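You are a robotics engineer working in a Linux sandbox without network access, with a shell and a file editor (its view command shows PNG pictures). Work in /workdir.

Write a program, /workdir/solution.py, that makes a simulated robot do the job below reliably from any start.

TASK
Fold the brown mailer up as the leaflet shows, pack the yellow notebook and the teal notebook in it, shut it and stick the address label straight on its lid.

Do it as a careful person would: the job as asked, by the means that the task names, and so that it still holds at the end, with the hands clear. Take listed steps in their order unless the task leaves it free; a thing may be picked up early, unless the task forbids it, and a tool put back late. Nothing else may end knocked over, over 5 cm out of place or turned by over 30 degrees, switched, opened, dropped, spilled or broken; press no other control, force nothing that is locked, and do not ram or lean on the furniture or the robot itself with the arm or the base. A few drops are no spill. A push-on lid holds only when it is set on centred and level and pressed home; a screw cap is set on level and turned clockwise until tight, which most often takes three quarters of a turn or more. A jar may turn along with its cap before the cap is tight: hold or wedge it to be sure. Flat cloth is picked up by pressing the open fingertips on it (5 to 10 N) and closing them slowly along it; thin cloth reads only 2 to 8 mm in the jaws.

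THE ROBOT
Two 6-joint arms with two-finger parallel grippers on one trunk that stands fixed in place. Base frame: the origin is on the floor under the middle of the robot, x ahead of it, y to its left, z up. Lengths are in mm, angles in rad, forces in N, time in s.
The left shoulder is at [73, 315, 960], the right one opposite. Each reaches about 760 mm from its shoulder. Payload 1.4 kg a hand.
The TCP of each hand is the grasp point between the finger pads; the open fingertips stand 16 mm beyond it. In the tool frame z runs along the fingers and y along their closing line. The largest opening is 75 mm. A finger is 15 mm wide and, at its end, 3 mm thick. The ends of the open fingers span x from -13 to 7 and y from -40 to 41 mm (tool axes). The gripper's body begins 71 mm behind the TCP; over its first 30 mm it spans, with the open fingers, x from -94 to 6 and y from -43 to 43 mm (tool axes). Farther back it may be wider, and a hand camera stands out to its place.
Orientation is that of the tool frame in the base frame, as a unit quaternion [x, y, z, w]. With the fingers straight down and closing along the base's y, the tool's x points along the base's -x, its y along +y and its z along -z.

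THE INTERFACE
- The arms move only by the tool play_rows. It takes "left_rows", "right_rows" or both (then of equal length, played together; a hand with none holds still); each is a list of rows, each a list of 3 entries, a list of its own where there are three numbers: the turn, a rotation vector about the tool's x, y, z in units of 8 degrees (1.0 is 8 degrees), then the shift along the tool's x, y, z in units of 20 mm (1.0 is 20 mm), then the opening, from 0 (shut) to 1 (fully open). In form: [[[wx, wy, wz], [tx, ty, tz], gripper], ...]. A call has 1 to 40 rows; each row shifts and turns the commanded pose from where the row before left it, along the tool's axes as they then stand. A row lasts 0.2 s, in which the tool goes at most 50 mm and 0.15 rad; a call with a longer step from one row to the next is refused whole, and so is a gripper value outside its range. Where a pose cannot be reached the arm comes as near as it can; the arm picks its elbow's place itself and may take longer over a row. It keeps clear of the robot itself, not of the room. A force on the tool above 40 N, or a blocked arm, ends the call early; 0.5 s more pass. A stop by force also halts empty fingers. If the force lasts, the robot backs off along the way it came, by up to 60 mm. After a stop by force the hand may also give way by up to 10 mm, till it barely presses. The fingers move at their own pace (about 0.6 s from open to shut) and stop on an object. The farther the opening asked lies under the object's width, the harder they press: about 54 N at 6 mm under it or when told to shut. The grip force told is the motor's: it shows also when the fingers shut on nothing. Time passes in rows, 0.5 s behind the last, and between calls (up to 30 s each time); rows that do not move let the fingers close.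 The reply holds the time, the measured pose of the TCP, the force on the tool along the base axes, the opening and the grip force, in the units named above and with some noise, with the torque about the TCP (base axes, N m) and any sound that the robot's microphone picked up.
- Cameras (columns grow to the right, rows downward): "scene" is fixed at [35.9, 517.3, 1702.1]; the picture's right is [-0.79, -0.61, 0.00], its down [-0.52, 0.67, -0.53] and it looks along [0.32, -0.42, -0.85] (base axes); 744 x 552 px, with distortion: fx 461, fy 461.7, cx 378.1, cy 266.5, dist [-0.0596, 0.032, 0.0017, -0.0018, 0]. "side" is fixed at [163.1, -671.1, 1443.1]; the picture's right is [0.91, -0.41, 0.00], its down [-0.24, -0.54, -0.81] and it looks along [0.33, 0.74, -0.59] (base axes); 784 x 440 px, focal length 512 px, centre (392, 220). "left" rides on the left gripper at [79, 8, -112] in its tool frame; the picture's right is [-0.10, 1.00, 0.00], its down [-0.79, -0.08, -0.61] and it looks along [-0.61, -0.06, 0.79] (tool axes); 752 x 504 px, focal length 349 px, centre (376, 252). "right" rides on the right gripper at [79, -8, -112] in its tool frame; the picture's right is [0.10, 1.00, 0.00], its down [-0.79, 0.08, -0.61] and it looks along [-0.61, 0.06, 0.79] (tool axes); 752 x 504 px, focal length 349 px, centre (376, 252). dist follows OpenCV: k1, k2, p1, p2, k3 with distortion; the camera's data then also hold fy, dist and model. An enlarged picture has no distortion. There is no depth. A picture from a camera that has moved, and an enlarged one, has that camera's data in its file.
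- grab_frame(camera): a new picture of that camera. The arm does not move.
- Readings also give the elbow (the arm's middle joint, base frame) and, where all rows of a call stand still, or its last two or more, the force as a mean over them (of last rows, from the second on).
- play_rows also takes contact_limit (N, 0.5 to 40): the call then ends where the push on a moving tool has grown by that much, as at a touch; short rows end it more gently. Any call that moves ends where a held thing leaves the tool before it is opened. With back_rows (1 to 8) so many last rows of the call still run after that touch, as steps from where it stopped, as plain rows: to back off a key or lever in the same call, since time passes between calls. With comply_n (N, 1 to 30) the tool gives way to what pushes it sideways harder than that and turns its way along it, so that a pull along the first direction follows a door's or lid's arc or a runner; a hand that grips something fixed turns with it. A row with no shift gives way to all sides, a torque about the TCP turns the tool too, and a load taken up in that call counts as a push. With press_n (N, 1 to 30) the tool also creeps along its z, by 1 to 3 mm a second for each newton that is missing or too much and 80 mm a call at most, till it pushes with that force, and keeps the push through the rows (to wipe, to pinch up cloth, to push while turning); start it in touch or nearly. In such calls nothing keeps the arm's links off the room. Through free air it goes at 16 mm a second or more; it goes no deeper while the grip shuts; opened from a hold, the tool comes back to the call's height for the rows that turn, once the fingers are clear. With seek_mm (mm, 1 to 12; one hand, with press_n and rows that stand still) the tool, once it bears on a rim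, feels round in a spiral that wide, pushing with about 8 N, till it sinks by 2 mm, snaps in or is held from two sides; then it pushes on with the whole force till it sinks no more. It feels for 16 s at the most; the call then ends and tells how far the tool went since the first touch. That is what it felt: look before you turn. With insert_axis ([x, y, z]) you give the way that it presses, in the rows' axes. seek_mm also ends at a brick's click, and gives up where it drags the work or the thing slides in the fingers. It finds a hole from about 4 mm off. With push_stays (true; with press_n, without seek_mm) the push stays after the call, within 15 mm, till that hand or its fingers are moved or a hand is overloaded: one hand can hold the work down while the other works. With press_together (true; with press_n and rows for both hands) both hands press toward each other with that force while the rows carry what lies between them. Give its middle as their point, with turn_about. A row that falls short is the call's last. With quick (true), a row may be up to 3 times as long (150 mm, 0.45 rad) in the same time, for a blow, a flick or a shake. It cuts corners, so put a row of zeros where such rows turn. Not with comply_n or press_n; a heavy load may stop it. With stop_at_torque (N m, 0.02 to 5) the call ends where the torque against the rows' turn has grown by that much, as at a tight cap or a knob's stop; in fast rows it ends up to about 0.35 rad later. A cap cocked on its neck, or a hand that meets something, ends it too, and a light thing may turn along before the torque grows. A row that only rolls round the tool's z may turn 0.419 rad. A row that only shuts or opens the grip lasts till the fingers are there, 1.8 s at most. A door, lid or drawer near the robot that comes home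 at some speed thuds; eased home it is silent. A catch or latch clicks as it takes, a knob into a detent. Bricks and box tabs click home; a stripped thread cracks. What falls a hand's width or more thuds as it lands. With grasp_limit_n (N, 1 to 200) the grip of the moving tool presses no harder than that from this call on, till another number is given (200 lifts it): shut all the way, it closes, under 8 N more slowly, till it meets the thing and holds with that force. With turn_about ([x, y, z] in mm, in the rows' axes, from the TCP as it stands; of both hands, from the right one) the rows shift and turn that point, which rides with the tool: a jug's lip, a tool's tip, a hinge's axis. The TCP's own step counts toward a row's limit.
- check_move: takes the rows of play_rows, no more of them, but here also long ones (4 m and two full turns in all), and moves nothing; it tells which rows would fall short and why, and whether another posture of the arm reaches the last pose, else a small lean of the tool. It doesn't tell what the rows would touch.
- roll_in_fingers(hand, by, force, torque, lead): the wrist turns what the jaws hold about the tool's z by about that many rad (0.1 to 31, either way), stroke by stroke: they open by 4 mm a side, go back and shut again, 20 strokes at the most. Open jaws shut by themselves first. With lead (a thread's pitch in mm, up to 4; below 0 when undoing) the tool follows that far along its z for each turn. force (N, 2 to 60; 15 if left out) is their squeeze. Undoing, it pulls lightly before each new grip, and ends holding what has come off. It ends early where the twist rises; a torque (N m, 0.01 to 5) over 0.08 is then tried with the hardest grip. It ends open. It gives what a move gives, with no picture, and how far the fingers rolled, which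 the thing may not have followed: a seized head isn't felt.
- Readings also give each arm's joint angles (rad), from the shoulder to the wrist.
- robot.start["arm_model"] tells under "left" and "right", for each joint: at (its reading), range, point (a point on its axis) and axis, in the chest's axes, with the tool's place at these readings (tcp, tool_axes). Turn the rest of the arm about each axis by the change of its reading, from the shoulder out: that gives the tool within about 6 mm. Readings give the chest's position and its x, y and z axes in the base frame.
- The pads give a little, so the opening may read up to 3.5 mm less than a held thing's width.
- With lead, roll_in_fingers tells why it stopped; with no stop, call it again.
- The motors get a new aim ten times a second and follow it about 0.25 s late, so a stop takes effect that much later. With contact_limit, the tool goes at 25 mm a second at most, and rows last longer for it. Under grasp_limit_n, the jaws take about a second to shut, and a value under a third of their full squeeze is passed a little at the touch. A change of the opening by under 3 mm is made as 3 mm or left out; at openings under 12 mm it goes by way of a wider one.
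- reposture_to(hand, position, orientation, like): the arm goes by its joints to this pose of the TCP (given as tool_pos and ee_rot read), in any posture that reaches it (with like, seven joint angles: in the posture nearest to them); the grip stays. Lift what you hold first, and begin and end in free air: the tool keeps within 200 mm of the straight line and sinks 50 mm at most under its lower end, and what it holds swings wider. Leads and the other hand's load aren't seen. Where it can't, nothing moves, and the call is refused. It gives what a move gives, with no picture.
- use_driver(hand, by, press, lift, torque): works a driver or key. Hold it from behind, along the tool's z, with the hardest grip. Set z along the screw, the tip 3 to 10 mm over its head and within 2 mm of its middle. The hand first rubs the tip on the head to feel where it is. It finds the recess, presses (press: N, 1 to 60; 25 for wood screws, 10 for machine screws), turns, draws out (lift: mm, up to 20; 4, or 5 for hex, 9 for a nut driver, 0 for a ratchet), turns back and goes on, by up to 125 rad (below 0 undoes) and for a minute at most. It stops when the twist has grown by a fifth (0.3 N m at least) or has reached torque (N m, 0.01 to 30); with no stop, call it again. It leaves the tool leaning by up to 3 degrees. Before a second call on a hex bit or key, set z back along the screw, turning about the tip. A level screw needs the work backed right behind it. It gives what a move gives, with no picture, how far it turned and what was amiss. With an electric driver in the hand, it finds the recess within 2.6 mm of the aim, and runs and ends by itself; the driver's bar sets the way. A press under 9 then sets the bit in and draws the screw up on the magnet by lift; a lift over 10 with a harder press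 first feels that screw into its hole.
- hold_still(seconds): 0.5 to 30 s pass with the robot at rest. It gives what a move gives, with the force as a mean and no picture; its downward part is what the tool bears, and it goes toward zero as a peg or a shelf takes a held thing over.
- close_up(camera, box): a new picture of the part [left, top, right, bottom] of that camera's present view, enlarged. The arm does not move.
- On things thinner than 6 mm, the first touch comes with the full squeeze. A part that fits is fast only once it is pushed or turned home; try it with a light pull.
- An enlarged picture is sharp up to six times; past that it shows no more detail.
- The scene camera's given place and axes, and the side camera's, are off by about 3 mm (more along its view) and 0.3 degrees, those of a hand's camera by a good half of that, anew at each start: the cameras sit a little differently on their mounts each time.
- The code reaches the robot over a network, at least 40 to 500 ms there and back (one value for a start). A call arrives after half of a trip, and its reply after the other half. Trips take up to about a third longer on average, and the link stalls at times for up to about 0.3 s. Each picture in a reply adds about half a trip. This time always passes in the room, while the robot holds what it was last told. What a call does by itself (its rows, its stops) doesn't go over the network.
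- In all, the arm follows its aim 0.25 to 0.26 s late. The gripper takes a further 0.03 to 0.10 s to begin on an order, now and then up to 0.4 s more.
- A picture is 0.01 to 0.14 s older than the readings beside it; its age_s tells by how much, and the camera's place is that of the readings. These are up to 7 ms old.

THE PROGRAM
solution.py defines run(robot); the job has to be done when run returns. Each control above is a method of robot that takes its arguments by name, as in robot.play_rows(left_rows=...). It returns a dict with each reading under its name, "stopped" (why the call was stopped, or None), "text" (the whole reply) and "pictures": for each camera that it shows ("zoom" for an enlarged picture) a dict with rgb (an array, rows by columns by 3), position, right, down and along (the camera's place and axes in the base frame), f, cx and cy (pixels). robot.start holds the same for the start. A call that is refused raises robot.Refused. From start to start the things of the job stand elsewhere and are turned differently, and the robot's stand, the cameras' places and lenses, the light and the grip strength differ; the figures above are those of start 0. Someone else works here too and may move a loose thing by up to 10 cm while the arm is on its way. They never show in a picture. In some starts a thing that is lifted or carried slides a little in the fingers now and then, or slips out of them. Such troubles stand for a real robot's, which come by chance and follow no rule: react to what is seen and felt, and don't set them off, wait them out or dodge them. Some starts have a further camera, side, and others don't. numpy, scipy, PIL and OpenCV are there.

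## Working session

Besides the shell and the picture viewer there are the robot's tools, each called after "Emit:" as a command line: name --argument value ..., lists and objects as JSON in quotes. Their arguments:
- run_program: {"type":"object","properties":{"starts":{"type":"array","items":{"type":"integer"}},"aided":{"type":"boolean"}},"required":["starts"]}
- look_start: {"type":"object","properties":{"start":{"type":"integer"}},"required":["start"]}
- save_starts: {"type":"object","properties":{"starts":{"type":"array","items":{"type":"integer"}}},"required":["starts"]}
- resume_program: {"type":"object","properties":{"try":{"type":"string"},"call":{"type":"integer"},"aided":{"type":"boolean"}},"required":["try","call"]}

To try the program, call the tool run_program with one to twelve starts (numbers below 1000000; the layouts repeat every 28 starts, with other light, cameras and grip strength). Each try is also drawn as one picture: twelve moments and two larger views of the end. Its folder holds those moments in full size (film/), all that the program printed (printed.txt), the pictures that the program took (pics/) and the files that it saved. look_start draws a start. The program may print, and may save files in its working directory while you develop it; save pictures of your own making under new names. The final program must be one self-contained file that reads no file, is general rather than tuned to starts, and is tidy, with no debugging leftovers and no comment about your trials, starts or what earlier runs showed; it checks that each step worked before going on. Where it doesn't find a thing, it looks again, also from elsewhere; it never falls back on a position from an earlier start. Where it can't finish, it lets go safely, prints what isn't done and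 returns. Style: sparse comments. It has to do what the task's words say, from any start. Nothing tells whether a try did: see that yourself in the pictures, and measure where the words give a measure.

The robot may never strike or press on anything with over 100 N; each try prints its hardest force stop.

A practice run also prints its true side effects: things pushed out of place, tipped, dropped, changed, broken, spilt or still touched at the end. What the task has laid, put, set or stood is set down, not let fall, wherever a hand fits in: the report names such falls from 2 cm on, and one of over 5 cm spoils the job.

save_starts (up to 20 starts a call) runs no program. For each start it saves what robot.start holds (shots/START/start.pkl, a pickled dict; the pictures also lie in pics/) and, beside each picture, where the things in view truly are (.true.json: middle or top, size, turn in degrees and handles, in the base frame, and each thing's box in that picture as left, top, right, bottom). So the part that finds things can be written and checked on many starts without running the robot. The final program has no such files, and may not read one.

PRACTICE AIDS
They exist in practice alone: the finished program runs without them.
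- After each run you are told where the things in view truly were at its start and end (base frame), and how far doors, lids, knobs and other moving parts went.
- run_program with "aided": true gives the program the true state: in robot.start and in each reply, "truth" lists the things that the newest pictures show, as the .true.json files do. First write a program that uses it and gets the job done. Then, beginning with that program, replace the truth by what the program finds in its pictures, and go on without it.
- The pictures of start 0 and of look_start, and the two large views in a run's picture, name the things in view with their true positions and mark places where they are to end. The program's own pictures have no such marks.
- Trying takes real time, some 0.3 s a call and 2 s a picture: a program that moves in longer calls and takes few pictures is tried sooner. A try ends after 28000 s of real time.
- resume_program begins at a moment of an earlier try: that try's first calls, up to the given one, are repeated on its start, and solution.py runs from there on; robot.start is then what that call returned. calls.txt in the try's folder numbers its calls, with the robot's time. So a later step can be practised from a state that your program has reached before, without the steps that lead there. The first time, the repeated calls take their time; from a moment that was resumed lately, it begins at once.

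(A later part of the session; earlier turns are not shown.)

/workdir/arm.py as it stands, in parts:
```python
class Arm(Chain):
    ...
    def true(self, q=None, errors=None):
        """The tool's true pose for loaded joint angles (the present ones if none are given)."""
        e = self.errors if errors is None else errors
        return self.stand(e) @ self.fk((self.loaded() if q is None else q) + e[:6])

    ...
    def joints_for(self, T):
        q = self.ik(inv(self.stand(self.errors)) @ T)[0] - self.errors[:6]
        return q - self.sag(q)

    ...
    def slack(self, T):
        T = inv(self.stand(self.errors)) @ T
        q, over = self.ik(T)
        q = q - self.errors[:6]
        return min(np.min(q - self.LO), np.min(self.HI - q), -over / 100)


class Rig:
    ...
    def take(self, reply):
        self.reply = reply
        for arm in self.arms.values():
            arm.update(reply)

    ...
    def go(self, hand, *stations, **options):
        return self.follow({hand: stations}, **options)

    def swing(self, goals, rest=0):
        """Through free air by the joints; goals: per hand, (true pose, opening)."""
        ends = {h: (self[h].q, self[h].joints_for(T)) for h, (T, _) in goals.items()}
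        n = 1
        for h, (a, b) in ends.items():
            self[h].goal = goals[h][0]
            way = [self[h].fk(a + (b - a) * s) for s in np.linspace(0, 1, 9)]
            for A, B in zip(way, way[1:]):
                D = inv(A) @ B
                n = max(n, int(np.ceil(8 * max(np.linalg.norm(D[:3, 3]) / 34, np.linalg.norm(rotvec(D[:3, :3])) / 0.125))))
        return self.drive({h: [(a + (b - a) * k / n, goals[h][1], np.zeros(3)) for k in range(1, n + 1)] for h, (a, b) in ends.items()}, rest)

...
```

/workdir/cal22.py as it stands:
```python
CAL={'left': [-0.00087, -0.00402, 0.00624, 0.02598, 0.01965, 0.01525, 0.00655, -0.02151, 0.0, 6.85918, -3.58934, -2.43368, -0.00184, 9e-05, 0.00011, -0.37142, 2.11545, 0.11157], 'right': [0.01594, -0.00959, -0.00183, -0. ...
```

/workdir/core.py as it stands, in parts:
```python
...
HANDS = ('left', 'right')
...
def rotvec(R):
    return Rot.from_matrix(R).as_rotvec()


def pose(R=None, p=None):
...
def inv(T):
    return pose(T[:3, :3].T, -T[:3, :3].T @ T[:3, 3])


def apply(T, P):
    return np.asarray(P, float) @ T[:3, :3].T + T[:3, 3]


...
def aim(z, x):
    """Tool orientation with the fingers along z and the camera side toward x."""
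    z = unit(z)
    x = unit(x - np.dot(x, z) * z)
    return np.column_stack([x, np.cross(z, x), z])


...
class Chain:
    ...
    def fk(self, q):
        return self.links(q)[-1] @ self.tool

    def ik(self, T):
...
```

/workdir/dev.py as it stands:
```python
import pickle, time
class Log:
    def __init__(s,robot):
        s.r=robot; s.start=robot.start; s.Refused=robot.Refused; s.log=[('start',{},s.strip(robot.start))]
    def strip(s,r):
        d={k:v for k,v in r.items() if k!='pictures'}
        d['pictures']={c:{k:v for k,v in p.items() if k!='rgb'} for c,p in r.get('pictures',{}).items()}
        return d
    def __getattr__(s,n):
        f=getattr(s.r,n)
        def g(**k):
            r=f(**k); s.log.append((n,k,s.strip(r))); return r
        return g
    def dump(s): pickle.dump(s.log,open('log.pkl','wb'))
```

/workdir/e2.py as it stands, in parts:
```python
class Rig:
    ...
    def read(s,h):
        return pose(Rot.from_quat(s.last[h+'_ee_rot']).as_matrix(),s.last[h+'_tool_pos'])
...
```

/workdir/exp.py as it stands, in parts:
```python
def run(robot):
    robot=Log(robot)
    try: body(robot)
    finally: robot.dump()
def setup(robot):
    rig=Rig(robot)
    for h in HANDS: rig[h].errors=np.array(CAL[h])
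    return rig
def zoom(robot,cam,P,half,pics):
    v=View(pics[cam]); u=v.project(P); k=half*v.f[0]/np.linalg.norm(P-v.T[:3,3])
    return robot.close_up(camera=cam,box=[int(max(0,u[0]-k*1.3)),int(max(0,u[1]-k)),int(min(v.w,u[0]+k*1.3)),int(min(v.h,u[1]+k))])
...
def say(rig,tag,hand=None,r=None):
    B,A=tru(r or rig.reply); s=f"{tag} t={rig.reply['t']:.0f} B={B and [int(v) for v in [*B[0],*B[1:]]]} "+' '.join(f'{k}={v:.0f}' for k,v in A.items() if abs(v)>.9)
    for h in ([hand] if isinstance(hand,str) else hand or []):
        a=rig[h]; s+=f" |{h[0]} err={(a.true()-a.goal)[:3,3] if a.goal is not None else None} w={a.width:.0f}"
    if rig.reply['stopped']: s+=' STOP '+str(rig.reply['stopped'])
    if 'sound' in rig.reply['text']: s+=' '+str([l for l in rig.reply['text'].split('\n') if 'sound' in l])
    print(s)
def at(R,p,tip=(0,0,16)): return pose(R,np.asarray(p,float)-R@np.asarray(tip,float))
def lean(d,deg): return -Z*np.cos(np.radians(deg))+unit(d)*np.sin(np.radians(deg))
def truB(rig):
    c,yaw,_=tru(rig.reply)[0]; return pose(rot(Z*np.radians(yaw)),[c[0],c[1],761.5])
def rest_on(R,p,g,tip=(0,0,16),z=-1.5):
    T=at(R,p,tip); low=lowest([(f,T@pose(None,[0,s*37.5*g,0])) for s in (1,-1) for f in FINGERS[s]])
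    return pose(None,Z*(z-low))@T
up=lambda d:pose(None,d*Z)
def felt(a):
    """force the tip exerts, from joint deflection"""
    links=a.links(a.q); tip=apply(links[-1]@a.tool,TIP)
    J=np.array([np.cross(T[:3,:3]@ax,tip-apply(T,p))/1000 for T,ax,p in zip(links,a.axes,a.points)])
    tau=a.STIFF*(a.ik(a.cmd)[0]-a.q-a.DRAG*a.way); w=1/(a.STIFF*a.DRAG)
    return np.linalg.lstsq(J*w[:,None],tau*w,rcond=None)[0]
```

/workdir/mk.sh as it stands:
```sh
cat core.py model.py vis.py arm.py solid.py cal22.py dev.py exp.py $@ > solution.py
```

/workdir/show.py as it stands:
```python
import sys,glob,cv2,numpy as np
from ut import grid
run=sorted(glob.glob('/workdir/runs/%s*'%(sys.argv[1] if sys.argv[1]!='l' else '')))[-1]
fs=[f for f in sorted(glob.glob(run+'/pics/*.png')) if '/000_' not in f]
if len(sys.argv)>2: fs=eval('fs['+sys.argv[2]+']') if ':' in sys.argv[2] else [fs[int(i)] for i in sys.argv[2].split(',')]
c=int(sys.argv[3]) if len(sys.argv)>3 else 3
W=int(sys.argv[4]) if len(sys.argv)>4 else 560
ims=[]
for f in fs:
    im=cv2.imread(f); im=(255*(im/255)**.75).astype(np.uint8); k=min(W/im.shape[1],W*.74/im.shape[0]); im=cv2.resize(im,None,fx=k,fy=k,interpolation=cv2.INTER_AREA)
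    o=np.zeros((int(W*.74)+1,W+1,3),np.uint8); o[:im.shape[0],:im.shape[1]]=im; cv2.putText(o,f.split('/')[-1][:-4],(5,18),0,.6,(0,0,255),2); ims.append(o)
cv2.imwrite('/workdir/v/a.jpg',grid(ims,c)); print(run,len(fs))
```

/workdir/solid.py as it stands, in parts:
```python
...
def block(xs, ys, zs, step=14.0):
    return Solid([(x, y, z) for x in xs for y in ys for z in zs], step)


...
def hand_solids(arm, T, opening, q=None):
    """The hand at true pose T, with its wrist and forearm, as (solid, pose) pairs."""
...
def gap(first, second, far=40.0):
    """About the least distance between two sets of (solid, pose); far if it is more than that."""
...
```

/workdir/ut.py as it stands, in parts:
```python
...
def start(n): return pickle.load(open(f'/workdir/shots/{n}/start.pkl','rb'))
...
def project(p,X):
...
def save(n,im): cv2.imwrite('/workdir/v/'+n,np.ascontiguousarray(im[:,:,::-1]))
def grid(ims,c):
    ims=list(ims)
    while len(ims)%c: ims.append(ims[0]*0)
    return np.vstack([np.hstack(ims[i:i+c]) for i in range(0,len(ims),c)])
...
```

View /workdir/runs/011_start22/film.png

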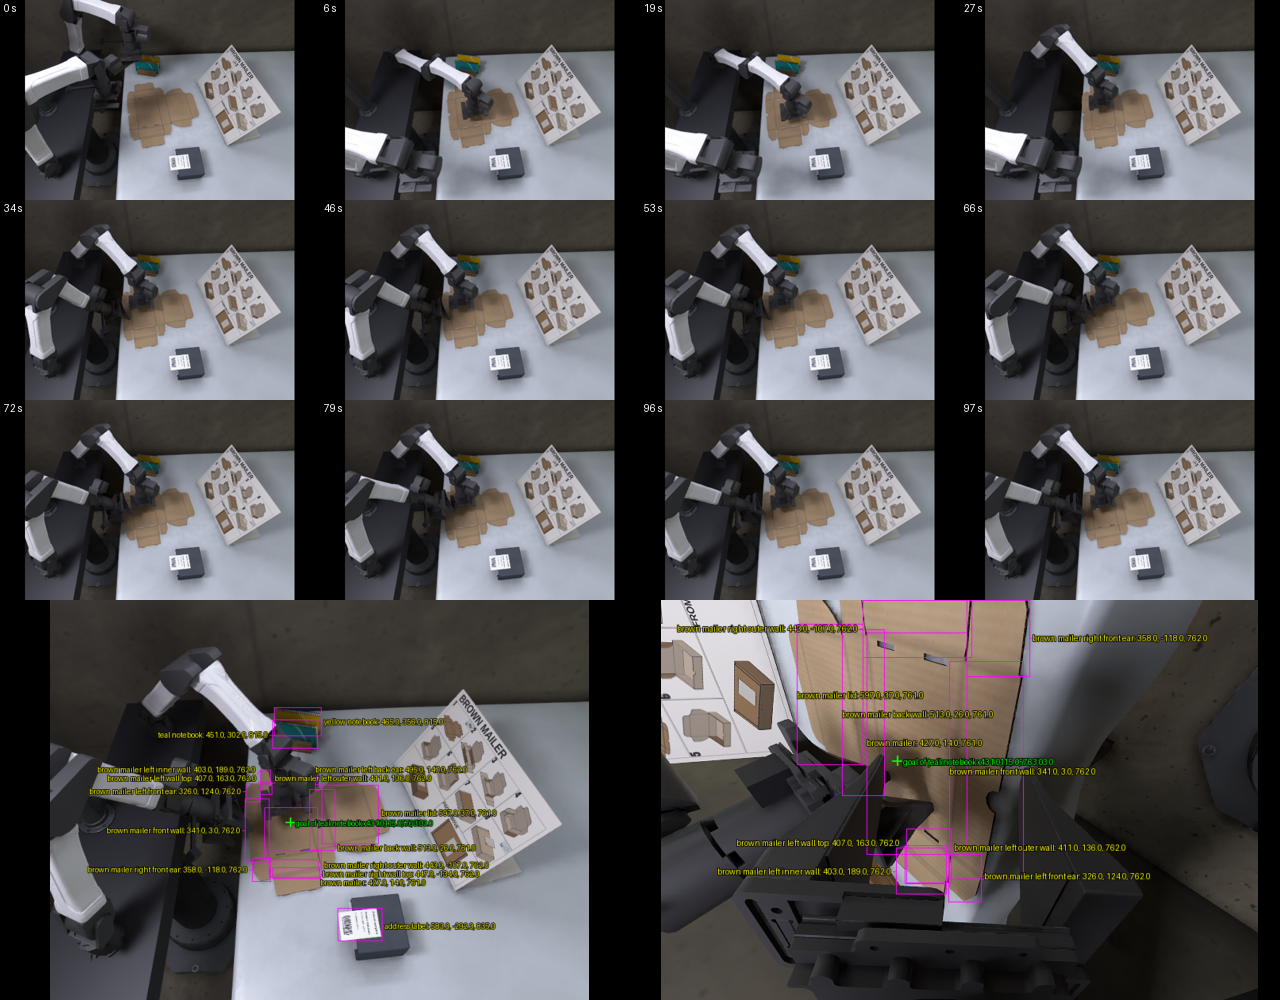

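```bash
cd /workdir
python - <<'EOF'
import re
s=open('/workdir/exp.py').read()
s=s.replace("def run(robot):","_out=[]\ndef print(*a): _out.append(' '.join(str(x) for x in a))\ndef run(robot):").replace("finally: robot.dump()","finally:\n        robot.dump(); open('notes.txt','w').write('\\n'.join(_out)+'\\n')")
s=s.replace("""s+=f" |{h[0]} err={(a.true()-a.goal)[:3,3] if a.goal is not None else None} w={a.width:.0f}\"""","""s+=f" |{h[0]} err={(a.true()-a.goal)[:3,3] if a.goal is not None else None} F={felt(a)} w={a.width:.0f}\"""")
open('/workdir/exp.py','w').write(s)
s=open('/workdir/arm.py').read()
s=s.replace("        return min(np.min(q - self.LO), np.min(self.HI - q), -over / 100)","        return min(np.min(q - self.LO), np.min(self.HI - q), q[2] - 0.55, -over / 100 + 0.5)")
open('/workdir/arm.py','w').write(s)
EOF
cat > n.sh <<'EOF'
cat $(ls -d /workdir/runs/* | tail -1)/notes.txt
EOF
cat > e8.py <<'EOF'
def body(robot):
    rig=setup(robot); pics=robot.start['pictures']
    B=truB(rig)
    def shot():
        return zoom(robot,'scene',apply(B,[0,-10,30]),170,pics)
    RL=aim(lean(X-.7*Y,25),-X)
    L0=B@rest_on(RL,[0,-10,0],0,z=1.5); print(rig['left'].slack(L0))
    rig.swing({'left':(up(80)@L0,0),'right':(pose(aim(-Z,-X),[250,-350,950]),1)})
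    rig.go('left',up(6)@L0,(L0,0,[0,0,-8]),step=12,rest=1); say(rig,'hold','left')
    for i in range(1,16):
        L1=pose(None,[-10*i,0,0])@L0
        rig.go('left',L1,step=10); say(rig,f'drag {10*i}','left')
        if truB(rig)[0,3]<358: break
    rig.go('left',(rig['left'].true(),0,[0,0,0]),rest=1)
    rig.go('left',up(20)@rig['left'].true(),rest=1); B=truB(rig); say(rig,'up')
    if B[0,3]>370: return
    RL=aim(lean(X,10),-X)
    L0=B@rest_on(RL,[-45,5,0],1,z=1.5)
    rig.go('left',(up(20)@L0,1),up(6)@L0,(L0,1,[0,0,-10]),step=8,rest=1); say(rig,'hold','left')
    RR=aim(lean(Y,45),X); tip=(0,37.5,16); print(rig['right'].slack(B@at(RR,[55,-130,-15],tip)))
    rig.swing({'right':(B@at(RR,[55,-135,60],tip),1)})
    def arc(a,r=36): return B@at(RR,[55,-62.5-r*np.cos(np.radians(a)),r*np.sin(np.radians(a))],tip)
    rig.go('right',B@at(RR,[55,-135,-16],tip),arc(-22,38),rest=1); say(rig,'under','right'); shot()
    cur=-22
    for a in (-10,0,10,20,30,0,45,60,30,0,60,90,60,30,90,110,90,60,130,150,110,90,60,30):
        rig.go('right',*[arc(b) for b in np.linspace(cur,a,5)[1:]],step=5,rest=1); say(rig,f'arc {a}','right'); cur=a
        if a in (90,150): shot()
    rig.take(robot.hold_still(seconds=10)); say(rig,'pic',None,shot())
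EOF
sh mk.sh e8.py
```

```text
(no output)
```

Emit:
run_program --starts '[22]' --aided true

```text
start 22: the program ran to its end; ended at 98 s after 54 calls; force stops 0; side effects: sampler is still touched; picture: runs/012_start22/film.png
truly, at the start (base frame, mm): brown mailer middle [450.0, 13.0, 761.0], turned -83.0 degrees; yellow notebook middle [465.0, 356.0, 815.0], turned -180.0 degrees; brown mailer inside top [454.0, 14.0, 763.0], turned -83.0 degrees; teal notebook middle [451.0, 302.0, 815.0], turned -180.0 degrees; address label middle [583.0, -292.0, 835.0], turned -88.0 degrees; brown mailer left front ear middle [351.0, 125.0, 761.0], turned to -0.0 degrees (shut 90.0, open 0.0); brown mailer left inner wall middle [429.0, 189.0, 761.0], turned to 0.0 degrees (shut 90.0, open 0.0); brown mailer left wall top middle [432.0, 162.0, 761.0], turned to 0.0 degrees (shut 90.0, open 0.0); brown mailer left outer wall middle [435.0, 135.0, 761.0], turned to 0.0 degrees (shut 90.0, open 0.0); brown mailer front wall middle [364.0, 3.0, 761.0], turned to 0.0 degrees (shut 90.0, open 0.0); brown mailer right front ear middle [379.0, -118.0, 761.0], turned to -0.0 degrees (shut 90.0, open 0.0); sample holder middle [458.0, 329.0, 776.0], turned -105.0 degrees; brown mailer left back ear middle [520.0, 145.0, 761.0], turned to 0.0 degrees (shut 90.0, open 0.0); brown mailer right outer wall middle [464.0, -108.0, 761.0], turned to 0.0 degrees (shut 90.0, open 0.0); brown mailer right wall top middle [467.0, -136.0, 761.0], turned to 0.0 degrees (shut 90.0, open 0.0); brown mailer right inner wall middle [470.0, -162.0, 761.0], turned to 0.0 degrees (shut 90.0, open 0.0)
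truly, at the end (base frame, mm): brown mailer middle [352.0, 8.0, 761.0], turned -84.0 degrees; yellow notebook middle [465.0, 356.0, 815.0], turned -180.0 degrees; brown mailer inside top [356.0, 9.0, 763.0], turned -84.0 degrees; teal notebook middle [451.0, 302.0, 815.0], turned -180.0 degrees; address label middle [583.0, -292.0, 835.0], turned -88.0 degrees; brown mailer left outer wall middle [338.0, 130.0, 762.0], turned to 0.0 degrees (shut 90.0, open 0.0); brown mailer left wall top middle [335.0, 157.0, 762.0], turned to -0.0 degrees (shut 90.0, open 0.0); brown mailer front wall middle [266.0, -1.0, 762.0], turned to 0.0 degrees (shut 90.0, open 0.0); brown mailer back wall middle [438.0, 18.0, 762.0], turned to 0.0 degrees (shut 90.0, open 0.0); brown mailer left back ear middle [423.0, 139.0, 762.0], turned to 0.0 degrees (shut 90.0, open 0.0); brown mailer left front ear middle [254.0, 121.0, 762.0], turned to 0.0 degrees (shut 90.0, open 0.0); brown mailer left inner wall middle [333.0, 184.0, 762.0], turned to -0.0 degrees (shut 90.0, open 0.0); brown mailer right front ear middle [280.0, -122.0, 762.0], turned to 0.0 degrees (shut 90.0, open 0.0); brown mailer right outer wall middle [365.0, -113.0, 762.0], turned to 0.0 degrees (shut 90.0, open 0.0); brown mailer lid middle [522.0, 27.0, 762.0], turned to -0.0 degrees (shut 90.0, open 0.0); brown mailer left lid wing middle [513.0, 131.0, 762.0], turned to 0.0 degrees (shut 90.0, open 0.0)
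truly, parts that move: brown mailer left front ear turns from 90 (shut) to 0 (open) degrees: -0 at the start, -0 to -0 on the way, 0 at the end; brown mailer left inner wall turns from 90 (shut) to 0 (open) degrees: 0 at the start, 0 to 0 on the way, -0 at the end; brown mailer left wall top turns from 90 (shut) to 0 (open) degrees: 0 at the start, 0 to 0 on the way, -0 at the end; brown mailer left outer wall turns from 90 (shut) to 0 (open) degrees: 0 at the start, 0 to 0 on the way, 0 at the end; brown mailer front wall turns from 90 (shut) to 0 (open) degrees: 0 at the start, 0 to 0 on the way, 0 at the end; brown mailer right front ear turns from 90 (shut) to 0 (open) degrees: -0 at the start, -0 to -0 on the way, 0 at the end; brown mailer left back ear turns from 90 (shut) to 0 (open) degrees: 0 at the start, 0 to 0 on the way, 0 at the end; brown mailer right outer wall turns from 90 (shut) to 0 (open) degrees: 0 at the start, 0 to 0 on the way, 0 at the end
```

```bash
cd /workdir && sh n.sh
```

```text
0.5095724233891896
hold t=6 B=[450, 13, 761, -83, 0]  |l err=[-2.6  4.3 -2.7] F=[-0.  -0.2 -6.9] w=0
drag 10 t=7 B=[450, 13, 761, -83, 0]  |l err=[ 6.3  3.8 -2.3] F=[-1.  -0.3 -7.2] w=0
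drag 20 t=8 B=[450, 13, 761, -83, 0]  |l err=[14.5  3.8 -1.8] F=[-1.9 -0.3 -7.3] w=0
drag 30 t=9 B=[449, 13, 761, -83, 0]  |l err=[22.   3.7 -1.8] F=[-2.9 -0.2 -6.6] w=0
drag 40 t=10 B=[442, 13, 761, -83, 0]  |l err=[23.6  3.1 -1.5] F=[-3.1 -0.4 -6.6] w=0
drag 50 t=11 B=[436, 12, 761, -83, 0]  |l err=[25.7  2.7 -1.5] F=[-3.2 -0.4 -6.8] w=0
drag 60 t=12 B=[428, 12, 761, -83, 0]  |l err=[25.5  2.4 -1.7] F=[-3.2 -0.6 -6.8] w=0
drag 70 t=14 B=[420, 11, 761, -83, 0]  |l err=[25.7  2.4 -1.4] F=[-3.2 -0.7 -7. ] w=0
drag 80 t=15 B=[411, 11, 761, -84, 0]  |l err=[25.6  1.9 -1.5] F=[-3.3 -0.6 -6.8] w=0
drag 90 t=16 B=[403, 10, 761, -84, 0]  |l err=[25.7  1.6 -1.5] F=[-3.4 -0.5 -6.5] w=0
drag 100 t=17 B=[395, 10, 761, -84, 0]  |l err=[26.2  1.7 -1.2] F=[-3.4 -0.6 -6.9] w=0
drag 110 t=18 B=[386, 10, 761, -84, 0]  |l err=[25.5  1.6 -1.2] F=[-3.4 -0.5 -6.5] w=0
drag 120 t=19 B=[378, 9, 761, -84, 0]  |l err=[25.9  1.4 -1.7] F=[-3.4 -0.6 -6.7] w=0
drag 130 t=20 B=[369, 9, 762, -84, 0]  |l err=[25.1  1.1 -1.2] F=[-3.4 -0.6 -6.7] w=0
drag 140 t=21 B=[361, 8, 762, -84, 0]  |l err=[25.4  1.  -1.1] F=[-3.4 -0.5 -6.9] w=0
drag 150 t=22 B=[352, 8, 761, -84, 0]  |l err=[25.   0.8 -0.9] F=[-3.5 -0.5 -6.7] w=0
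up t=26 B=[351, 8, 762, -84, 0] 
hold t=29 B=[351, 8, 761, -84, 0]  |l err=[-5.5  2.7 -1.5] F=[  0.4  -0.4 -11.9] w=75
0.6251929352447401
under t=34 B=[351, 8, 761, -84, 0]  |r err=[-21.9 -21.4  74.2] F=[ 49.4   9.2 -42.3] w=75
arc -10 t=37 B=[351, 8, 761, -84, 0]  |r err=[-22.7 -25.7  72.5] F=[ 48.6   9.  -41.2] w=75
arc 0 t=38 B=[351, 8, 761, -84, 0]  |r err=[-22.3 -25.   73. ] F=[ 50.1   8.8 -42.9] w=75
arc 10 t=40 B=[351, 8, 761, -84, 0]  |r err=[-22.3 -24.   73.8] F=[ 50.7   9.  -43.6] w=75
arc 20 t=42 B=[351, 8, 761, -84, 0]  |r err=[-22.9 -22.3  74.1] F=[ 49.5   9.4 -42.2] w=75
arc 30 t=44 B=[351, 8, 761, -84, 0]  |r err=[-22.7 -21.3  74. ] F=[ 49.    9.3 -41.2] w=75
arc 0 t=46 B=[351, 8, 761, -84, 0]  |r err=[-23.6 -23.9  73.8] F=[ 50.1   9.2 -42.6] w=75
arc 45 t=49 B=[351, 8, 761, -84, 0]  |r err=[-21.7 -21.1  74.4] F=[ 47.9   9.2 -39.2] w=75
arc 60 t=51 B=[352, 8, 761, -84, 0]  |r err=[-21.4 -22.6  74. ] F=[ 46.4   9.  -37.1] w=75
arc 30 t=52 B=[352, 8, 761, -84, 0]  |r err=[-22.5 -24.1  74.1] F=[ 48.9   9.3 -40.9] w=75
arc 0 t=54 B=[352, 8, 761, -84, 0]  |r err=[-23.6 -24.4  74.3] F=[ 50.    9.3 -42.5] w=75
arc 60 t=57 B=[352, 8, 761, -84, 0]  |r err=[-21.8 -23.2  73.7] F=[ 46.2   9.  -36.9] w=75
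arc 90 t=59 B=[352, 8, 761, -84, 0]  |r err=[-21.7 -25.3  72.2] F=[ 43.2   8.3 -32.9] w=75
arc 60 t=61 B=[352, 8, 761, -84, 0]  |r err=[-21.8 -24.5  71.9] F=[ 46.4   8.8 -37.3] w=75
arc 30 t=63 B=[352, 8, 761, -84, 0]  |r err=[-22.8 -23.9  74. ] F=[ 49.3   9.2 -41.3] w=75
arc 90 t=66 B=[352, 8, 761, -84, 0]  |r err=[-21.6 -25.   72.7] F=[ 43.5   8.2 -33.2] w=75
arc 110 t=68 B=[352, 8, 761, -84, 0]  |r err=[-27.9 -27.5  73.1] F=[ 45.5   7.8 -34.8] w=75
arc 90 t=70 B=[352, 8, 761, -84, 0]  |r err=[-26.4 -25.8  74.7] F=[ 48.1   8.2 -38. ] w=75
arc 60 t=72 B=[352, 8, 761, -84, 0]  |r err=[-27.2 -24.9  73.8] F=[ 51.4   8.7 -42.7] w=75
arc 130 t=75 B=[352, 8, 761, -84, 0]  |r err=[-38.  -27.9  79.2] F=[ 53.3   7.4 -42.5] w=75
arc 150 t=77 B=[352, 8, 761, -84, 0]  |r err=[-40.3 -28.   83.8] F=[ 54.4   7.4 -42.9] w=75
arc 110 t=80 B=[352, 8, 761, -84, 0]  |r err=[-40.9 -30.5  81.2] F=[ 58.8   7.6 -48.9] w=75
arc 90 t=82 B=[352, 8, 761, -84, 0]  |r err=[-40.2 -27.1  83.4] F=[ 61.5   8.5 -52.1] w=75
arc 60 t=85 B=[352, 8, 761, -84, 0]  |r err=[-40.2 -24.9  84.1] F=[ 65.3   9.1 -57.9] w=75
arc 30 t=87 B=[352, 8, 761, -84, 0]  |r err=[-42.1 -24.4  84.8] F=[ 68.7   9.4 -63. ] w=75
pic t=98 B=[352, 8, 761, -84, 0] 
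```

```bash
cd /workdir && python - <<'EOF'
import pickle,numpy as np
L=pickle.load(open('/workdir/runs/012_start22/log.pkl','rb'))
for n,k,r in L[20:25]:
    print(n,r.get('t'),r.get('right_tool_pos'),r.get('right_joint angles'), [l for l in r['text'].split('\n') if not l.startswith(('left','right','chest','t:'))], r['stopped'])
print(r.keys())
EOF
python show.py l 0,1 2 700
```

```text
play_rows 28.9 [248.5, -347.7, 949.5] [-0.22, -0.068, 0.0, 2.025, 1.246, 1.536, -0.25] [] None
play_rows 33.0 [259.5, -85.8, 854.6] [1.227, 0.188, 0.0, 2.339, 0.37, 2.208, -0.494] [] None
play_rows 34.1 [259.1, -85.2, 853.2] [1.229, 0.194, 0.0, 2.342, 0.363, 2.208, -0.494] [] None
close_up None None None ['3.18 times; it has an f, cx and cy of its own'] None
play_rows 36.6 [258.2, -89.4, 859.7] [1.232, 0.168, 0.0, 2.346, 0.393, 2.217, -0.492] [] None
dict_keys(['stopped', 'text', 't', 'left_tool_pos', 'left_ee_rot', 'left_wrist_force', 'left_torque', 'left_gripper_width', 'left_grasp_force', 'left_joint angles', 'left_elbow', 'right_tool_pos', 'right_ee_rot', 'right_wrist_force', 'right_torque', 'right_gripper_width', 'right_grasp_force', 'right_joint angles', 'right_elbow', "right joints allow a turn about the tool's z of", 'chest position', 'chest axes', 'truth', 'pictures'])
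/workdir/runs/012_start22 2
```

View /workdir/runs/012_start22/film.png

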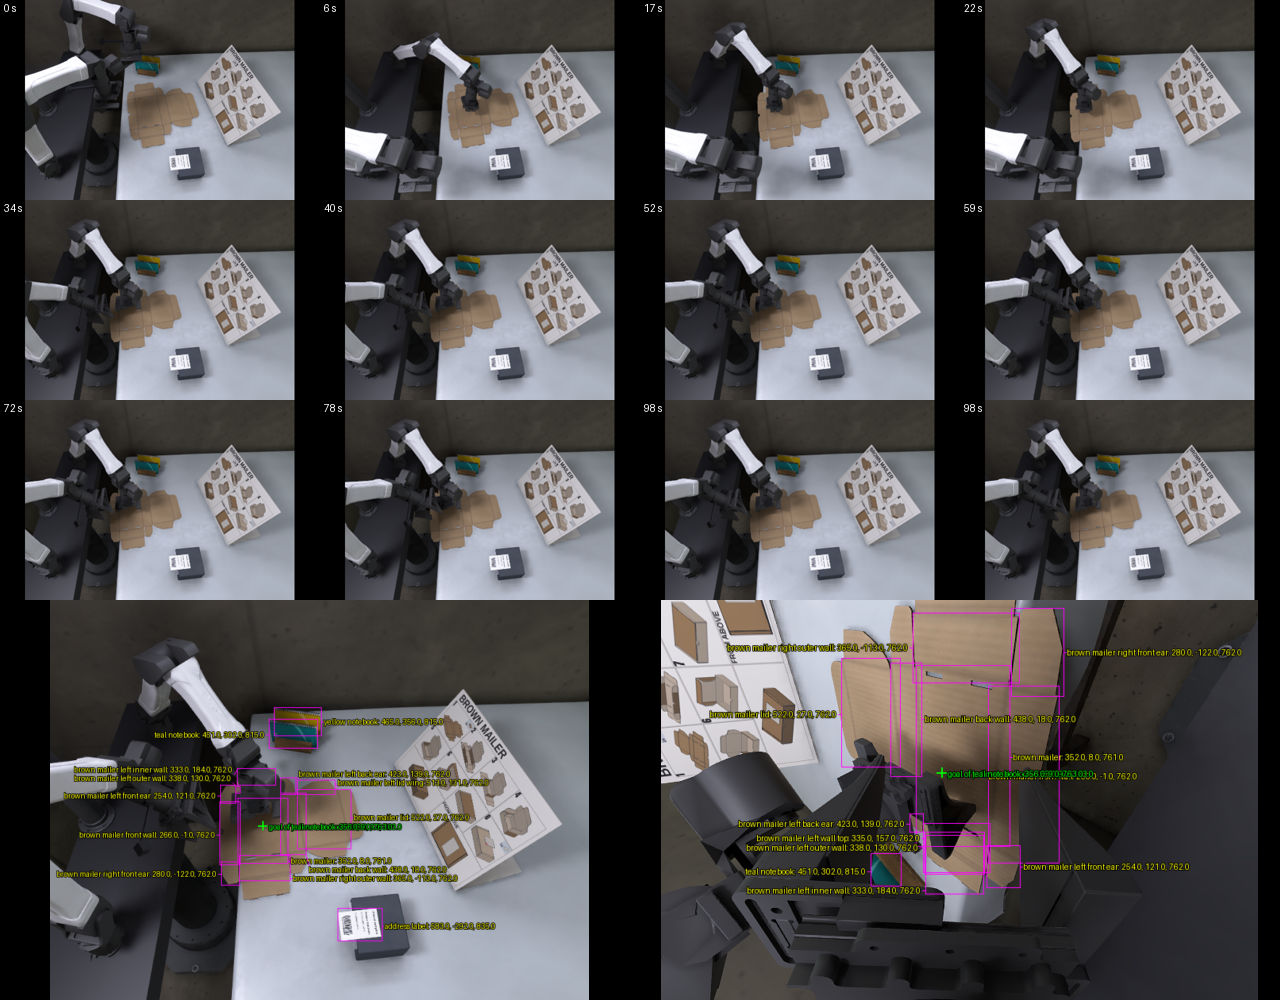

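```bash
cd /workdir && cat > e9.py <<'EOF'
def chk(rig,h,Ts,g=1):
    cur=rig[h].cmd; rows=[]
    for T in Ts:
        T=rig[h].fk(rig[h].joints_for(T))
        D=inv(cur)@T; rows.append([(rotvec(D[:3,:3])/np.radians(8)).tolist(),(D[:3,3]/20).tolist(),float(g)]); cur=T
    return rig.robot.check_move(**{h+'_rows':rows})
def body(robot):
    rig=setup(robot)
    rig.swing({'left':(pose(aim(-Z,Y),[300,450,950]),1),'right':(pose(aim(lean(Y,45),X),[260,-100,900]),1)},rest=1)
    say(rig,'a','right')
    r=chk(rig,'right',[pose(aim(lean(Y,45),X),[260,-100,z]) for z in range(890,700,-10)]); print(r['text'],[k for k in r])
    r=chk(rig,'right',[pose(aim(lean(Y,45),X),[x,-100,900]) for x in range(260,60,-10)]); print(r['text'])
    rig.swing({'right':(pose(aim(-Z,-Y),[300,-150,850]),1)},rest=1)
    r=chk(rig,'right',[pose(aim(-Z,-Y),[x,-150,850]) for x in range(300,60,-10)]); print(r['text'])
    rig.swing({'left':(pose(aim(-Z,Y),[350,80,850]),1),'right':(pose(aim(-Z,-Y),[350,-200,850]),1)},rest=1)
    r=chk(rig,'right',[pose(aim(-Z,-Y),[350,y,850]) for y in range(-200,0,5)]); print(r['text'])
    for y in range(-200,-60,10):
        rig.go('right',pose(aim(-Z,-Y),[350,y,850])); say(rig,f'y {y}',HANDS)
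    robot.grab_frame(camera='scene'); robot.grab_frame(camera='side')
EOF
sh mk.sh e9.py
```

```text
(no output)
```

Emit:
run_program --starts '[22]' --aided true

```text
start 22: the program crashed; ended at 7 s after 4 calls; force stops 0; side effects: none; picture: runs/013_start22/film.png
truly, at the start (base frame, mm): brown mailer middle [450.0, 13.0, 761.0], turned -83.0 degrees; yellow notebook middle [465.0, 356.0, 815.0], turned -180.0 degrees; brown mailer inside top [454.0, 14.0, 763.0], turned -83.0 degrees; teal notebook middle [451.0, 302.0, 815.0], turned -180.0 degrees; address label middle [583.0, -292.0, 835.0], turned -88.0 degrees; brown mailer left front ear middle [351.0, 125.0, 761.0], turned to -0.0 degrees (shut 90.0, open 0.0); brown mailer left inner wall middle [429.0, 189.0, 761.0], turned to 0.0 degrees (shut 90.0, open 0.0); brown mailer left wall top middle [432.0, 162.0, 761.0], turned to 0.0 degrees (shut 90.0, open 0.0); brown mailer left outer wall middle [435.0, 135.0, 761.0], turned to 0.0 degrees (shut 90.0, open 0.0); brown mailer front wall middle [364.0, 3.0, 761.0], turned to 0.0 degrees (shut 90.0, open 0.0); brown mailer right front ear middle [379.0, -118.0, 761.0], turned to -0.0 degrees (shut 90.0, open 0.0); sample holder middle [458.0, 329.0, 776.0], turned -105.0 degrees; brown mailer left back ear middle [520.0, 145.0, 761.0], turned to 0.0 degrees (shut 90.0, open 0.0); brown mailer right outer wall middle [464.0, -108.0, 761.0], turned to 0.0 degrees (shut 90.0, open 0.0); brown mailer right wall top middle [467.0, -136.0, 761.0], turned to 0.0 degrees (shut 90.0, open 0.0); brown mailer right inner wall middle [470.0, -162.0, 761.0], turned to 0.0 degrees (shut 90.0, open 0.0)
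truly, at the end (base frame, mm): brown mailer middle [450.0, 13.0, 761.0], turned -83.0 degrees; yellow notebook middle [465.0, 356.0, 815.0], turned -180.0 degrees; brown mailer inside top [454.0, 14.0, 763.0], turned -83.0 degrees; teal notebook middle [451.0, 302.0, 815.0], turned -180.0 degrees; address label middle [583.0, -292.0, 835.0], turned -88.0 degrees; brown mailer right front ear middle [379.0, -118.0, 761.0], turned to -0.0 degrees (shut 90.0, open 0.0); brown mailer front wall middle [364.0, 3.0, 761.0], turned to 0.0 degrees (shut 90.0, open 0.0); brown mailer right outer wall middle [464.0, -108.0, 761.0], turned to 0.0 degrees (shut 90.0, open 0.0); brown mailer right wall top middle [467.0, -136.0, 761.0], turned to 0.0 degrees (shut 90.0, open 0.0); brown mailer right inner wall middle [470.0, -162.0, 761.0], turned to 0.0 degrees (shut 90.0, open 0.0); sample holder middle [458.0, 329.0, 776.0], turned -105.0 degrees; brown mailer left front ear middle [351.0, 125.0, 761.0], turned to -0.0 degrees (shut 90.0, open 0.0); brown mailer right back ear middle [549.0, -98.0, 761.0], turned to 0.0 degrees (shut 90.0, open 0.0); brown mailer left inner wall middle [429.0, 189.0, 761.0], turned to 0.0 degrees (shut 90.0, open 0.0); brown mailer left outer wall middle [435.0, 135.0, 761.0], turned to 0.0 degrees (shut 90.0, open 0.0); brown mailer back wall middle [536.0, 23.0, 761.0], turned to -0.0 degrees (shut 90.0, open 0.0)
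truly, parts that move: brown mailer left front ear turns from 90 (shut) to 0 (open) degrees: -0 at the start, -0 to -0 on the way, -0 at the end; brown mailer left inner wall turns from 90 (shut) to 0 (open) degrees: 0 at the start, 0 to 0 on the way, 0 at the end; brown mailer left wall top turns from 90 (shut) to 0 (open) degrees: 0 at the start, 0 to 0 on the way, 0 at the end; brown mailer left outer wall turns from 90 (shut) to 0 (open) degrees: 0 at the start, 0 to 0 on the way, 0 at the end; brown mailer front wall turns from 90 (shut) to 0 (open) degrees: 0 at the start, 0 to 0 on the way, 0 at the end; brown mailer right front ear turns from 90 (shut) to 0 (open) degrees: -0 at the start, -0 to -0 on the way, -0 at the end; brown mailer left back ear turns from 90 (shut) to 0 (open) degrees: 0 at the start, 0 to 0 on the way, 0 at the end; brown mailer right outer wall turns from 90 (shut) to 0 (open) degrees: 0 at the start, 0 to 0 on the way, 0 at the end
Traceback (most recent call last):
  File "solution.py", line 523, in run
    try: body(robot)
         ~~~~^^^^^^^
  File "solution.py", line 575, in body
    rig.swing({'right':(pose(aim(-Z,-Y),[300,-150,850]),1)},rest=1)
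    ~~~~~~~~~^^^^^^^^^^^^^^^^^^^^^^^^^^^^^^^^^^^^^^^^^^^^^^^^^^^^^^
  File "solution.py", line 418, in swing
    return self.drive({h: [(a + (b - a) * k / n, goals[h][1], np.zeros(3)) for k in range(1, n + 1)] for h, (a, b) in ends.items()}, rest)
           ~~~~~~~~~~^^^^^^^^^^^^^^^^^^^^^^^^^^^^^^^^^^^^^^^^^^^^^^^^^^^^^^^^^^^^^^^^^^^^^^^^^^^^^^^^^^^^^^^^^^^^^^^^^^^^^^^^^^^^^^^^^^^^^
  File "solution.py", line 376, in drive
    done = self.send(aims, **options)
  File "solution.py", line 353, in send
    self.take(self.robot.play_rows(**rows, **options))
              ~~~~~~~~~~~~~~~~~~~~^^^^^^^^^^^^^^^^^^^
  File "solution.py", line 516, in g
    r=f(**k); s.log.append((n,k,s.strip(r))); return r
Refused: row 1 steps farther than a row can; nothing moved
```

```bash
cd /workdir && sh n.sh | cut -c1-700
```

```text
a t=6 B=[450, 13, 761, -83, 0]  |r err=[12.7 -8.1 -2.5] F=[ 1.7 11.  -0.6] w=75
right hand would fall short: row 7, 8, 9, 10, 11, 12, 13, 14, 15, 16, 17, 18, 19 (row 7: the arm would meet the robot's body; short by 6.0 mm and 0.0 rad; no clear posture reaches the last pose from here) ['stopped', 'text', 'right hand would fall short', 'truth', 'pictures']
every row is in reach
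```

```bash
cd /workdir && python -c "
from ut import *
ims=[]
for n in (0,3,9,16,24,26):
    p=start(n)['pictures']['scene']; im=(255*(p['rgb']/255)**.55).astype(np.uint8).copy()
    for z,c in ((960,(255,0,0)),):
      for x in (-100,0,100,150):
        P=np.array([[x,y,z] for y in np.linspace(-400,400,17)]); 
        for u in project(p,P): cv2.circle(im,tuple(int(v) for v in u),1,c,-1)
    ims.append(cv2.resize(im,(640,470)))
save('a.jpg',grid(ims,3))
"
```

```text
(no output)
```

View /workdir/v/a.jpg

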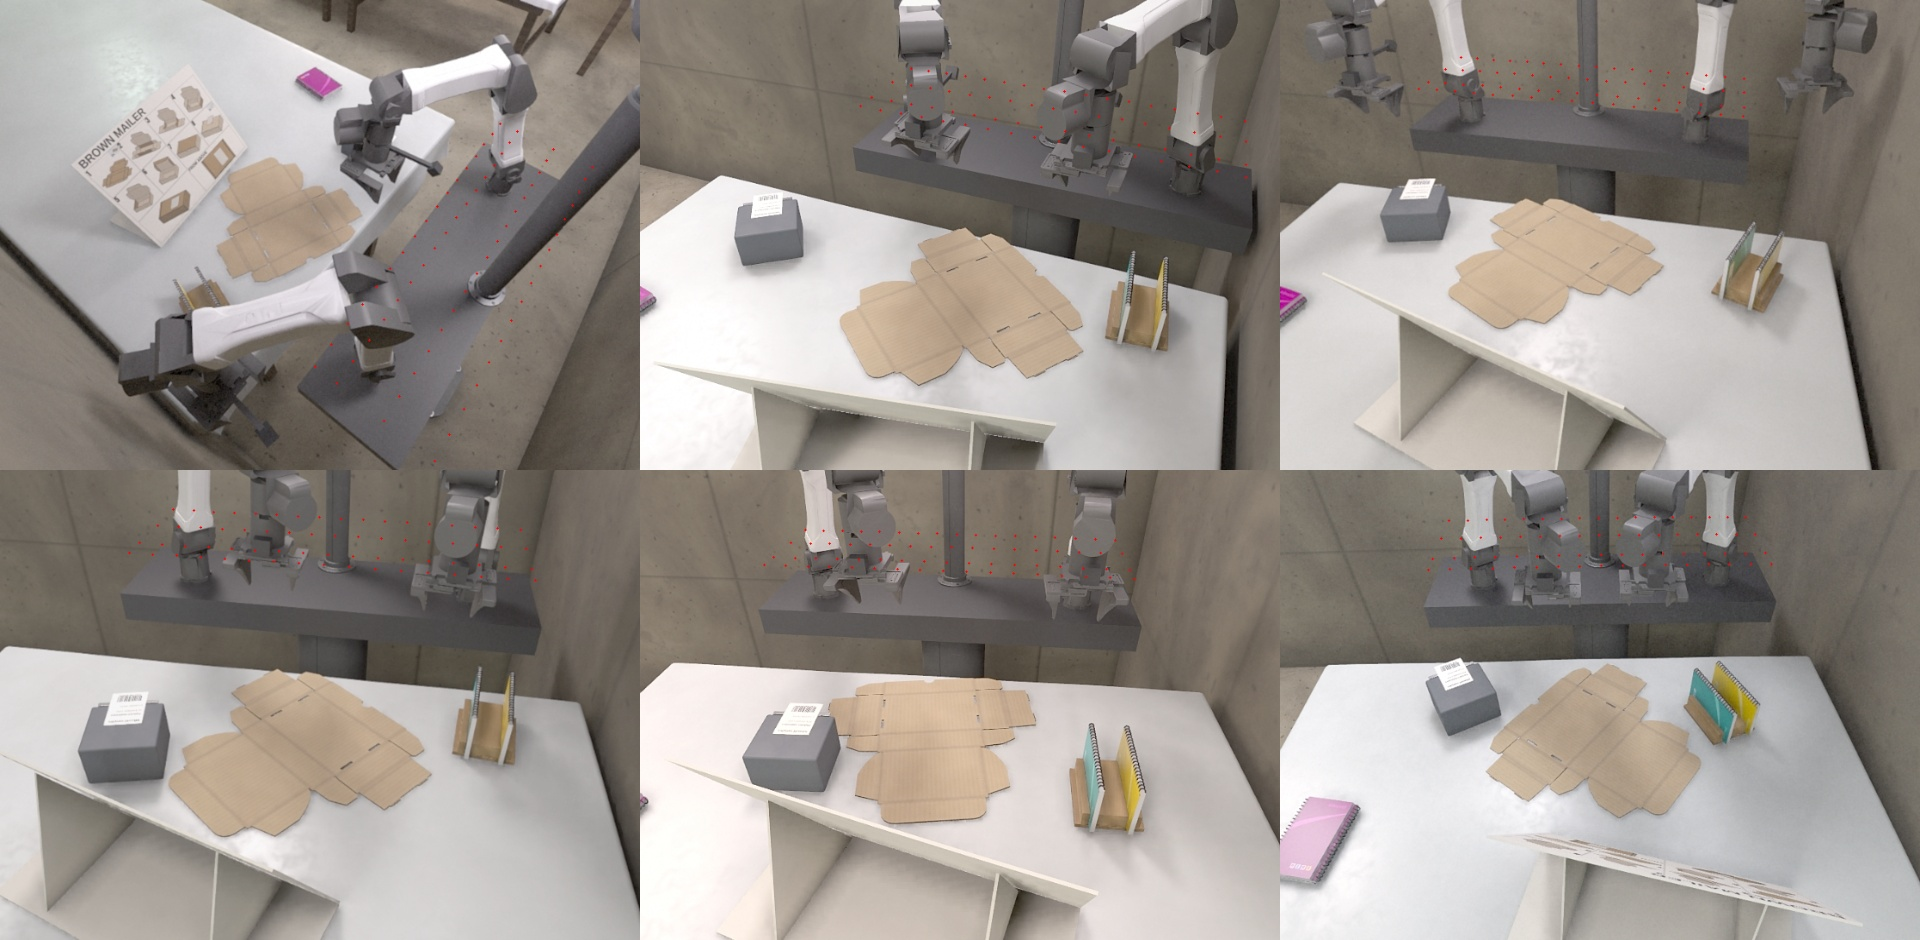

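```bash
cd /workdir && python - <<'EOF'
s=open('/workdir/arm.py').read()
s=s.replace("ends = {h: (self[h].q, self[h].joints_for(T))","ends = {h: (self[h].ik(self[h].cmd)[0], self[h].joints_for(T))")
open('/workdir/arm.py','w').write(s)
EOF
cat > e9.py <<'EOF'
import re
def chk(rig,h,Ts,g=1):
    cur=rig[h].cmd; rows=[]
    for T in Ts:
        D=inv(cur)@T; rows.append([(rotvec(D[:3,:3])/np.radians(8)).tolist(),(D[:3,3]/20).tolist(),float(g)]); cur=T
    t=rig.robot.check_move(**{h+'_rows':rows})['text']
    m=re.search(r'\(row (\d+): (.*)',t)
    if not m: print('free'); return
    T=Ts[int(m[1])-1]; parts=hand_solids(rig[h],T,g); o='left' if h=='right' else 'right'
    print(T[:3,3],m[2][:70],'| slab gap',round(gap(parts,[(block((-100,160),(-420,420),(833,893),30),np.eye(4))],99),1),'other',round(gap(parts,hand_solids(rig[o],rig[o].read,rig[o].grip),99),1))
def body(robot):
    rig=setup(robot)
    rig.swing({'left':(pose(aim(-Z,Y),[300,450,950]),1),'right':(pose(aim(-Z,-Y),[330,-100,900]),1)},rest=1)
    for R in (aim(-Z,-Y),aim(-Z,-X),aim(lean(X,40),-Y),aim(lean(X+Y,60),Z)):
      for z in (760,800,850):
        chk(rig,'right',[pose(R,[x,-50,z]) for x in range(400,160,-6)])
    chk(rig,'right',[pose(aim(-Z,-Y),[330,-50,980])]+[pose(aim(-Z,-Y),[120,-50,z]) for z in range(980,880,-3)])
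    for g in (1,0):
      rig.swing({'left':(pose(aim(-Z,Y),[380,60,830]),g),'right':(pose(aim(-Z,-Y),[380,-200,830]),g)},rest=1)
      chk(rig,'right',[pose(aim(-Z,-Y),[380,y,830]) for y in range(-200,0,5)],g)
      rig.swing({'left':(pose(aim(lean(-Y,45),Y),[380,30,830]),g),'right':(pose(aim(lean(Y,45),-Y),[380,-150,830]),g)},rest=1)
      chk(rig,'right',[pose(aim(lean(Y,45),-Y),[380,y,830]) for y in range(-60,60,3)],g)
      rig.swing({'left':(pose(aim(lean(-Y,30),-X),[380,30,830]),g),'right':(pose(aim(lean(Y,30),-X),[380,-150,830]),g)},rest=1)
      chk(rig,'right',[pose(aim(lean(Y,30),-X),[380,y,830]) for y in range(-100,60,4)],g)
    rig.go('right',pose(aim(lean(Y,30),-X),[380,-60,830]))
    for y in range(-50,20,10):
        rig.go('right',pose(aim(lean(Y,30),-X),[380,y,830])); say(rig,f'y {y}',HANDS); print(gap(*[hand_solids(rig[h],rig[h].read,0) for h in HANDS],99),gap(*[hand_solids(rig[h],rig[h].true(),0) for h in HANDS],99))
    robot.grab_frame(camera='scene'); robot.grab_frame(camera='side')
EOF
sh mk.sh e9.py
```

```text
(no output)
```

Emit:
run_program --starts '[22]' --aided true

```text
start 22: the program ran to its end; ended at 42 s after 36 calls; force stops 1, the hardest at 55 N; side effects: none; picture: runs/014_start22/film.png
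truly, at the start (base frame, mm): brown mailer middle [450.0, 13.0, 761.0], turned -83.0 degrees; yellow notebook middle [465.0, 356.0, 815.0], turned -180.0 degrees; brown mailer inside top [454.0, 14.0, 763.0], turned -83.0 degrees; teal notebook middle [451.0, 302.0, 815.0], turned -180.0 degrees; address label middle [583.0, -292.0, 835.0], turned -88.0 degrees; brown mailer left front ear middle [351.0, 125.0, 761.0], turned to -0.0 degrees (shut 90.0, open 0.0); brown mailer left inner wall middle [429.0, 189.0, 761.0], turned to 0.0 degrees (shut 90.0, open 0.0); brown mailer left wall top middle [432.0, 162.0, 761.0], turned to 0.0 degrees (shut 90.0, open 0.0); brown mailer left outer wall middle [435.0, 135.0, 761.0], turned to 0.0 degrees (shut 90.0, open 0.0); brown mailer front wall middle [364.0, 3.0, 761.0], turned to 0.0 degrees (shut 90.0, open 0.0); brown mailer right front ear middle [379.0, -118.0, 761.0], turned to -0.0 degrees (shut 90.0, open 0.0); sample holder middle [458.0, 329.0, 776.0], turned -105.0 degrees; brown mailer left back ear middle [520.0, 145.0, 761.0], turned to 0.0 degrees (shut 90.0, open 0.0); brown mailer right outer wall middle [464.0, -108.0, 761.0], turned to 0.0 degrees (shut 90.0, open 0.0); brown mailer right wall top middle [467.0, -136.0, 761.0], turned to 0.0 degrees (shut 90.0, open 0.0); brown mailer right inner wall middle [470.0, -162.0, 761.0], turned to 0.0 degrees (shut 90.0, open 0.0)
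truly, at the end (base frame, mm): brown mailer middle [450.0, 13.0, 761.0], turned -83.0 degrees; yellow notebook middle [465.0, 356.0, 815.0], turned -180.0 degrees; brown mailer inside top [454.0, 14.0, 763.0], turned -83.0 degrees; teal notebook middle [451.0, 302.0, 815.0], turned -180.0 degrees; address label middle [583.0, -292.0, 835.0], turned -88.0 degrees; brown mailer front wall middle [364.0, 3.0, 761.0], turned to 0.0 degrees (shut 90.0, open 0.0); brown mailer left front ear middle [351.0, 125.0, 761.0], turned to -0.0 degrees (shut 90.0, open 0.0); brown mailer left outer wall middle [435.0, 135.0, 761.0], turned to 0.0 degrees (shut 90.0, open 0.0); brown mailer right front ear middle [379.0, -118.0, 761.0], turned to -0.0 degrees (shut 90.0, open 0.0); brown mailer left wall top middle [432.0, 162.0, 761.0], turned to 0.0 degrees (shut 90.0, open 0.0); brown mailer right outer wall middle [464.0, -108.0, 761.0], turned to 0.0 degrees (shut 90.0, open 0.0); brown mailer back wall middle [536.0, 23.0, 761.0], turned to -0.0 degrees (shut 90.0, open 0.0); brown mailer left inner wall middle [429.0, 189.0, 761.0], turned to 0.0 degrees (shut 90.0, open 0.0); brown mailer right wall top middle [467.0, -136.0, 761.0], turned to 0.0 degrees (shut 90.0, open 0.0); brown mailer left back ear middle [520.0, 145.0, 761.0], turned to 0.0 degrees (shut 90.0, open 0.0); brown mailer right inner wall middle [470.0, -162.0, 761.0], turned to 0.0 degrees (shut 90.0, open 0.0)
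truly, parts that move: brown mailer left front ear turns from 90 (shut) to 0 (open) degrees: -0 at the start, -0 to -0 on the way, -0 at the end; brown mailer left inner wall turns from 90 (shut) to 0 (open) degrees: 0 at the start, 0 to 0 on the way, 0 at the end; brown mailer left wall top turns from 90 (shut) to 0 (open) degrees: 0 at the start, 0 to 0 on the way, 0 at the end; brown mailer left outer wall turns from 90 (shut) to 0 (open) degrees: 0 at the start, 0 to 0 on the way, 0 at the end; brown mailer front wall turns from 90 (shut) to 0 (open) degrees: 0 at the start, 0 to 0 on the way, 0 at the end; brown mailer right front ear turns from 90 (shut) to 0 (open) degrees: -0 at the start, -0 to -0 on the way, -0 at the end; brown mailer left back ear turns from 90 (shut) to 0 (open) degrees: 0 at the start, 0 to 0 on the way, 0 at the end; brown mailer right outer wall turns from 90 (shut) to 0 (open) degrees: 0 at the start, 0 to 0 on the way, 0 at the end
```

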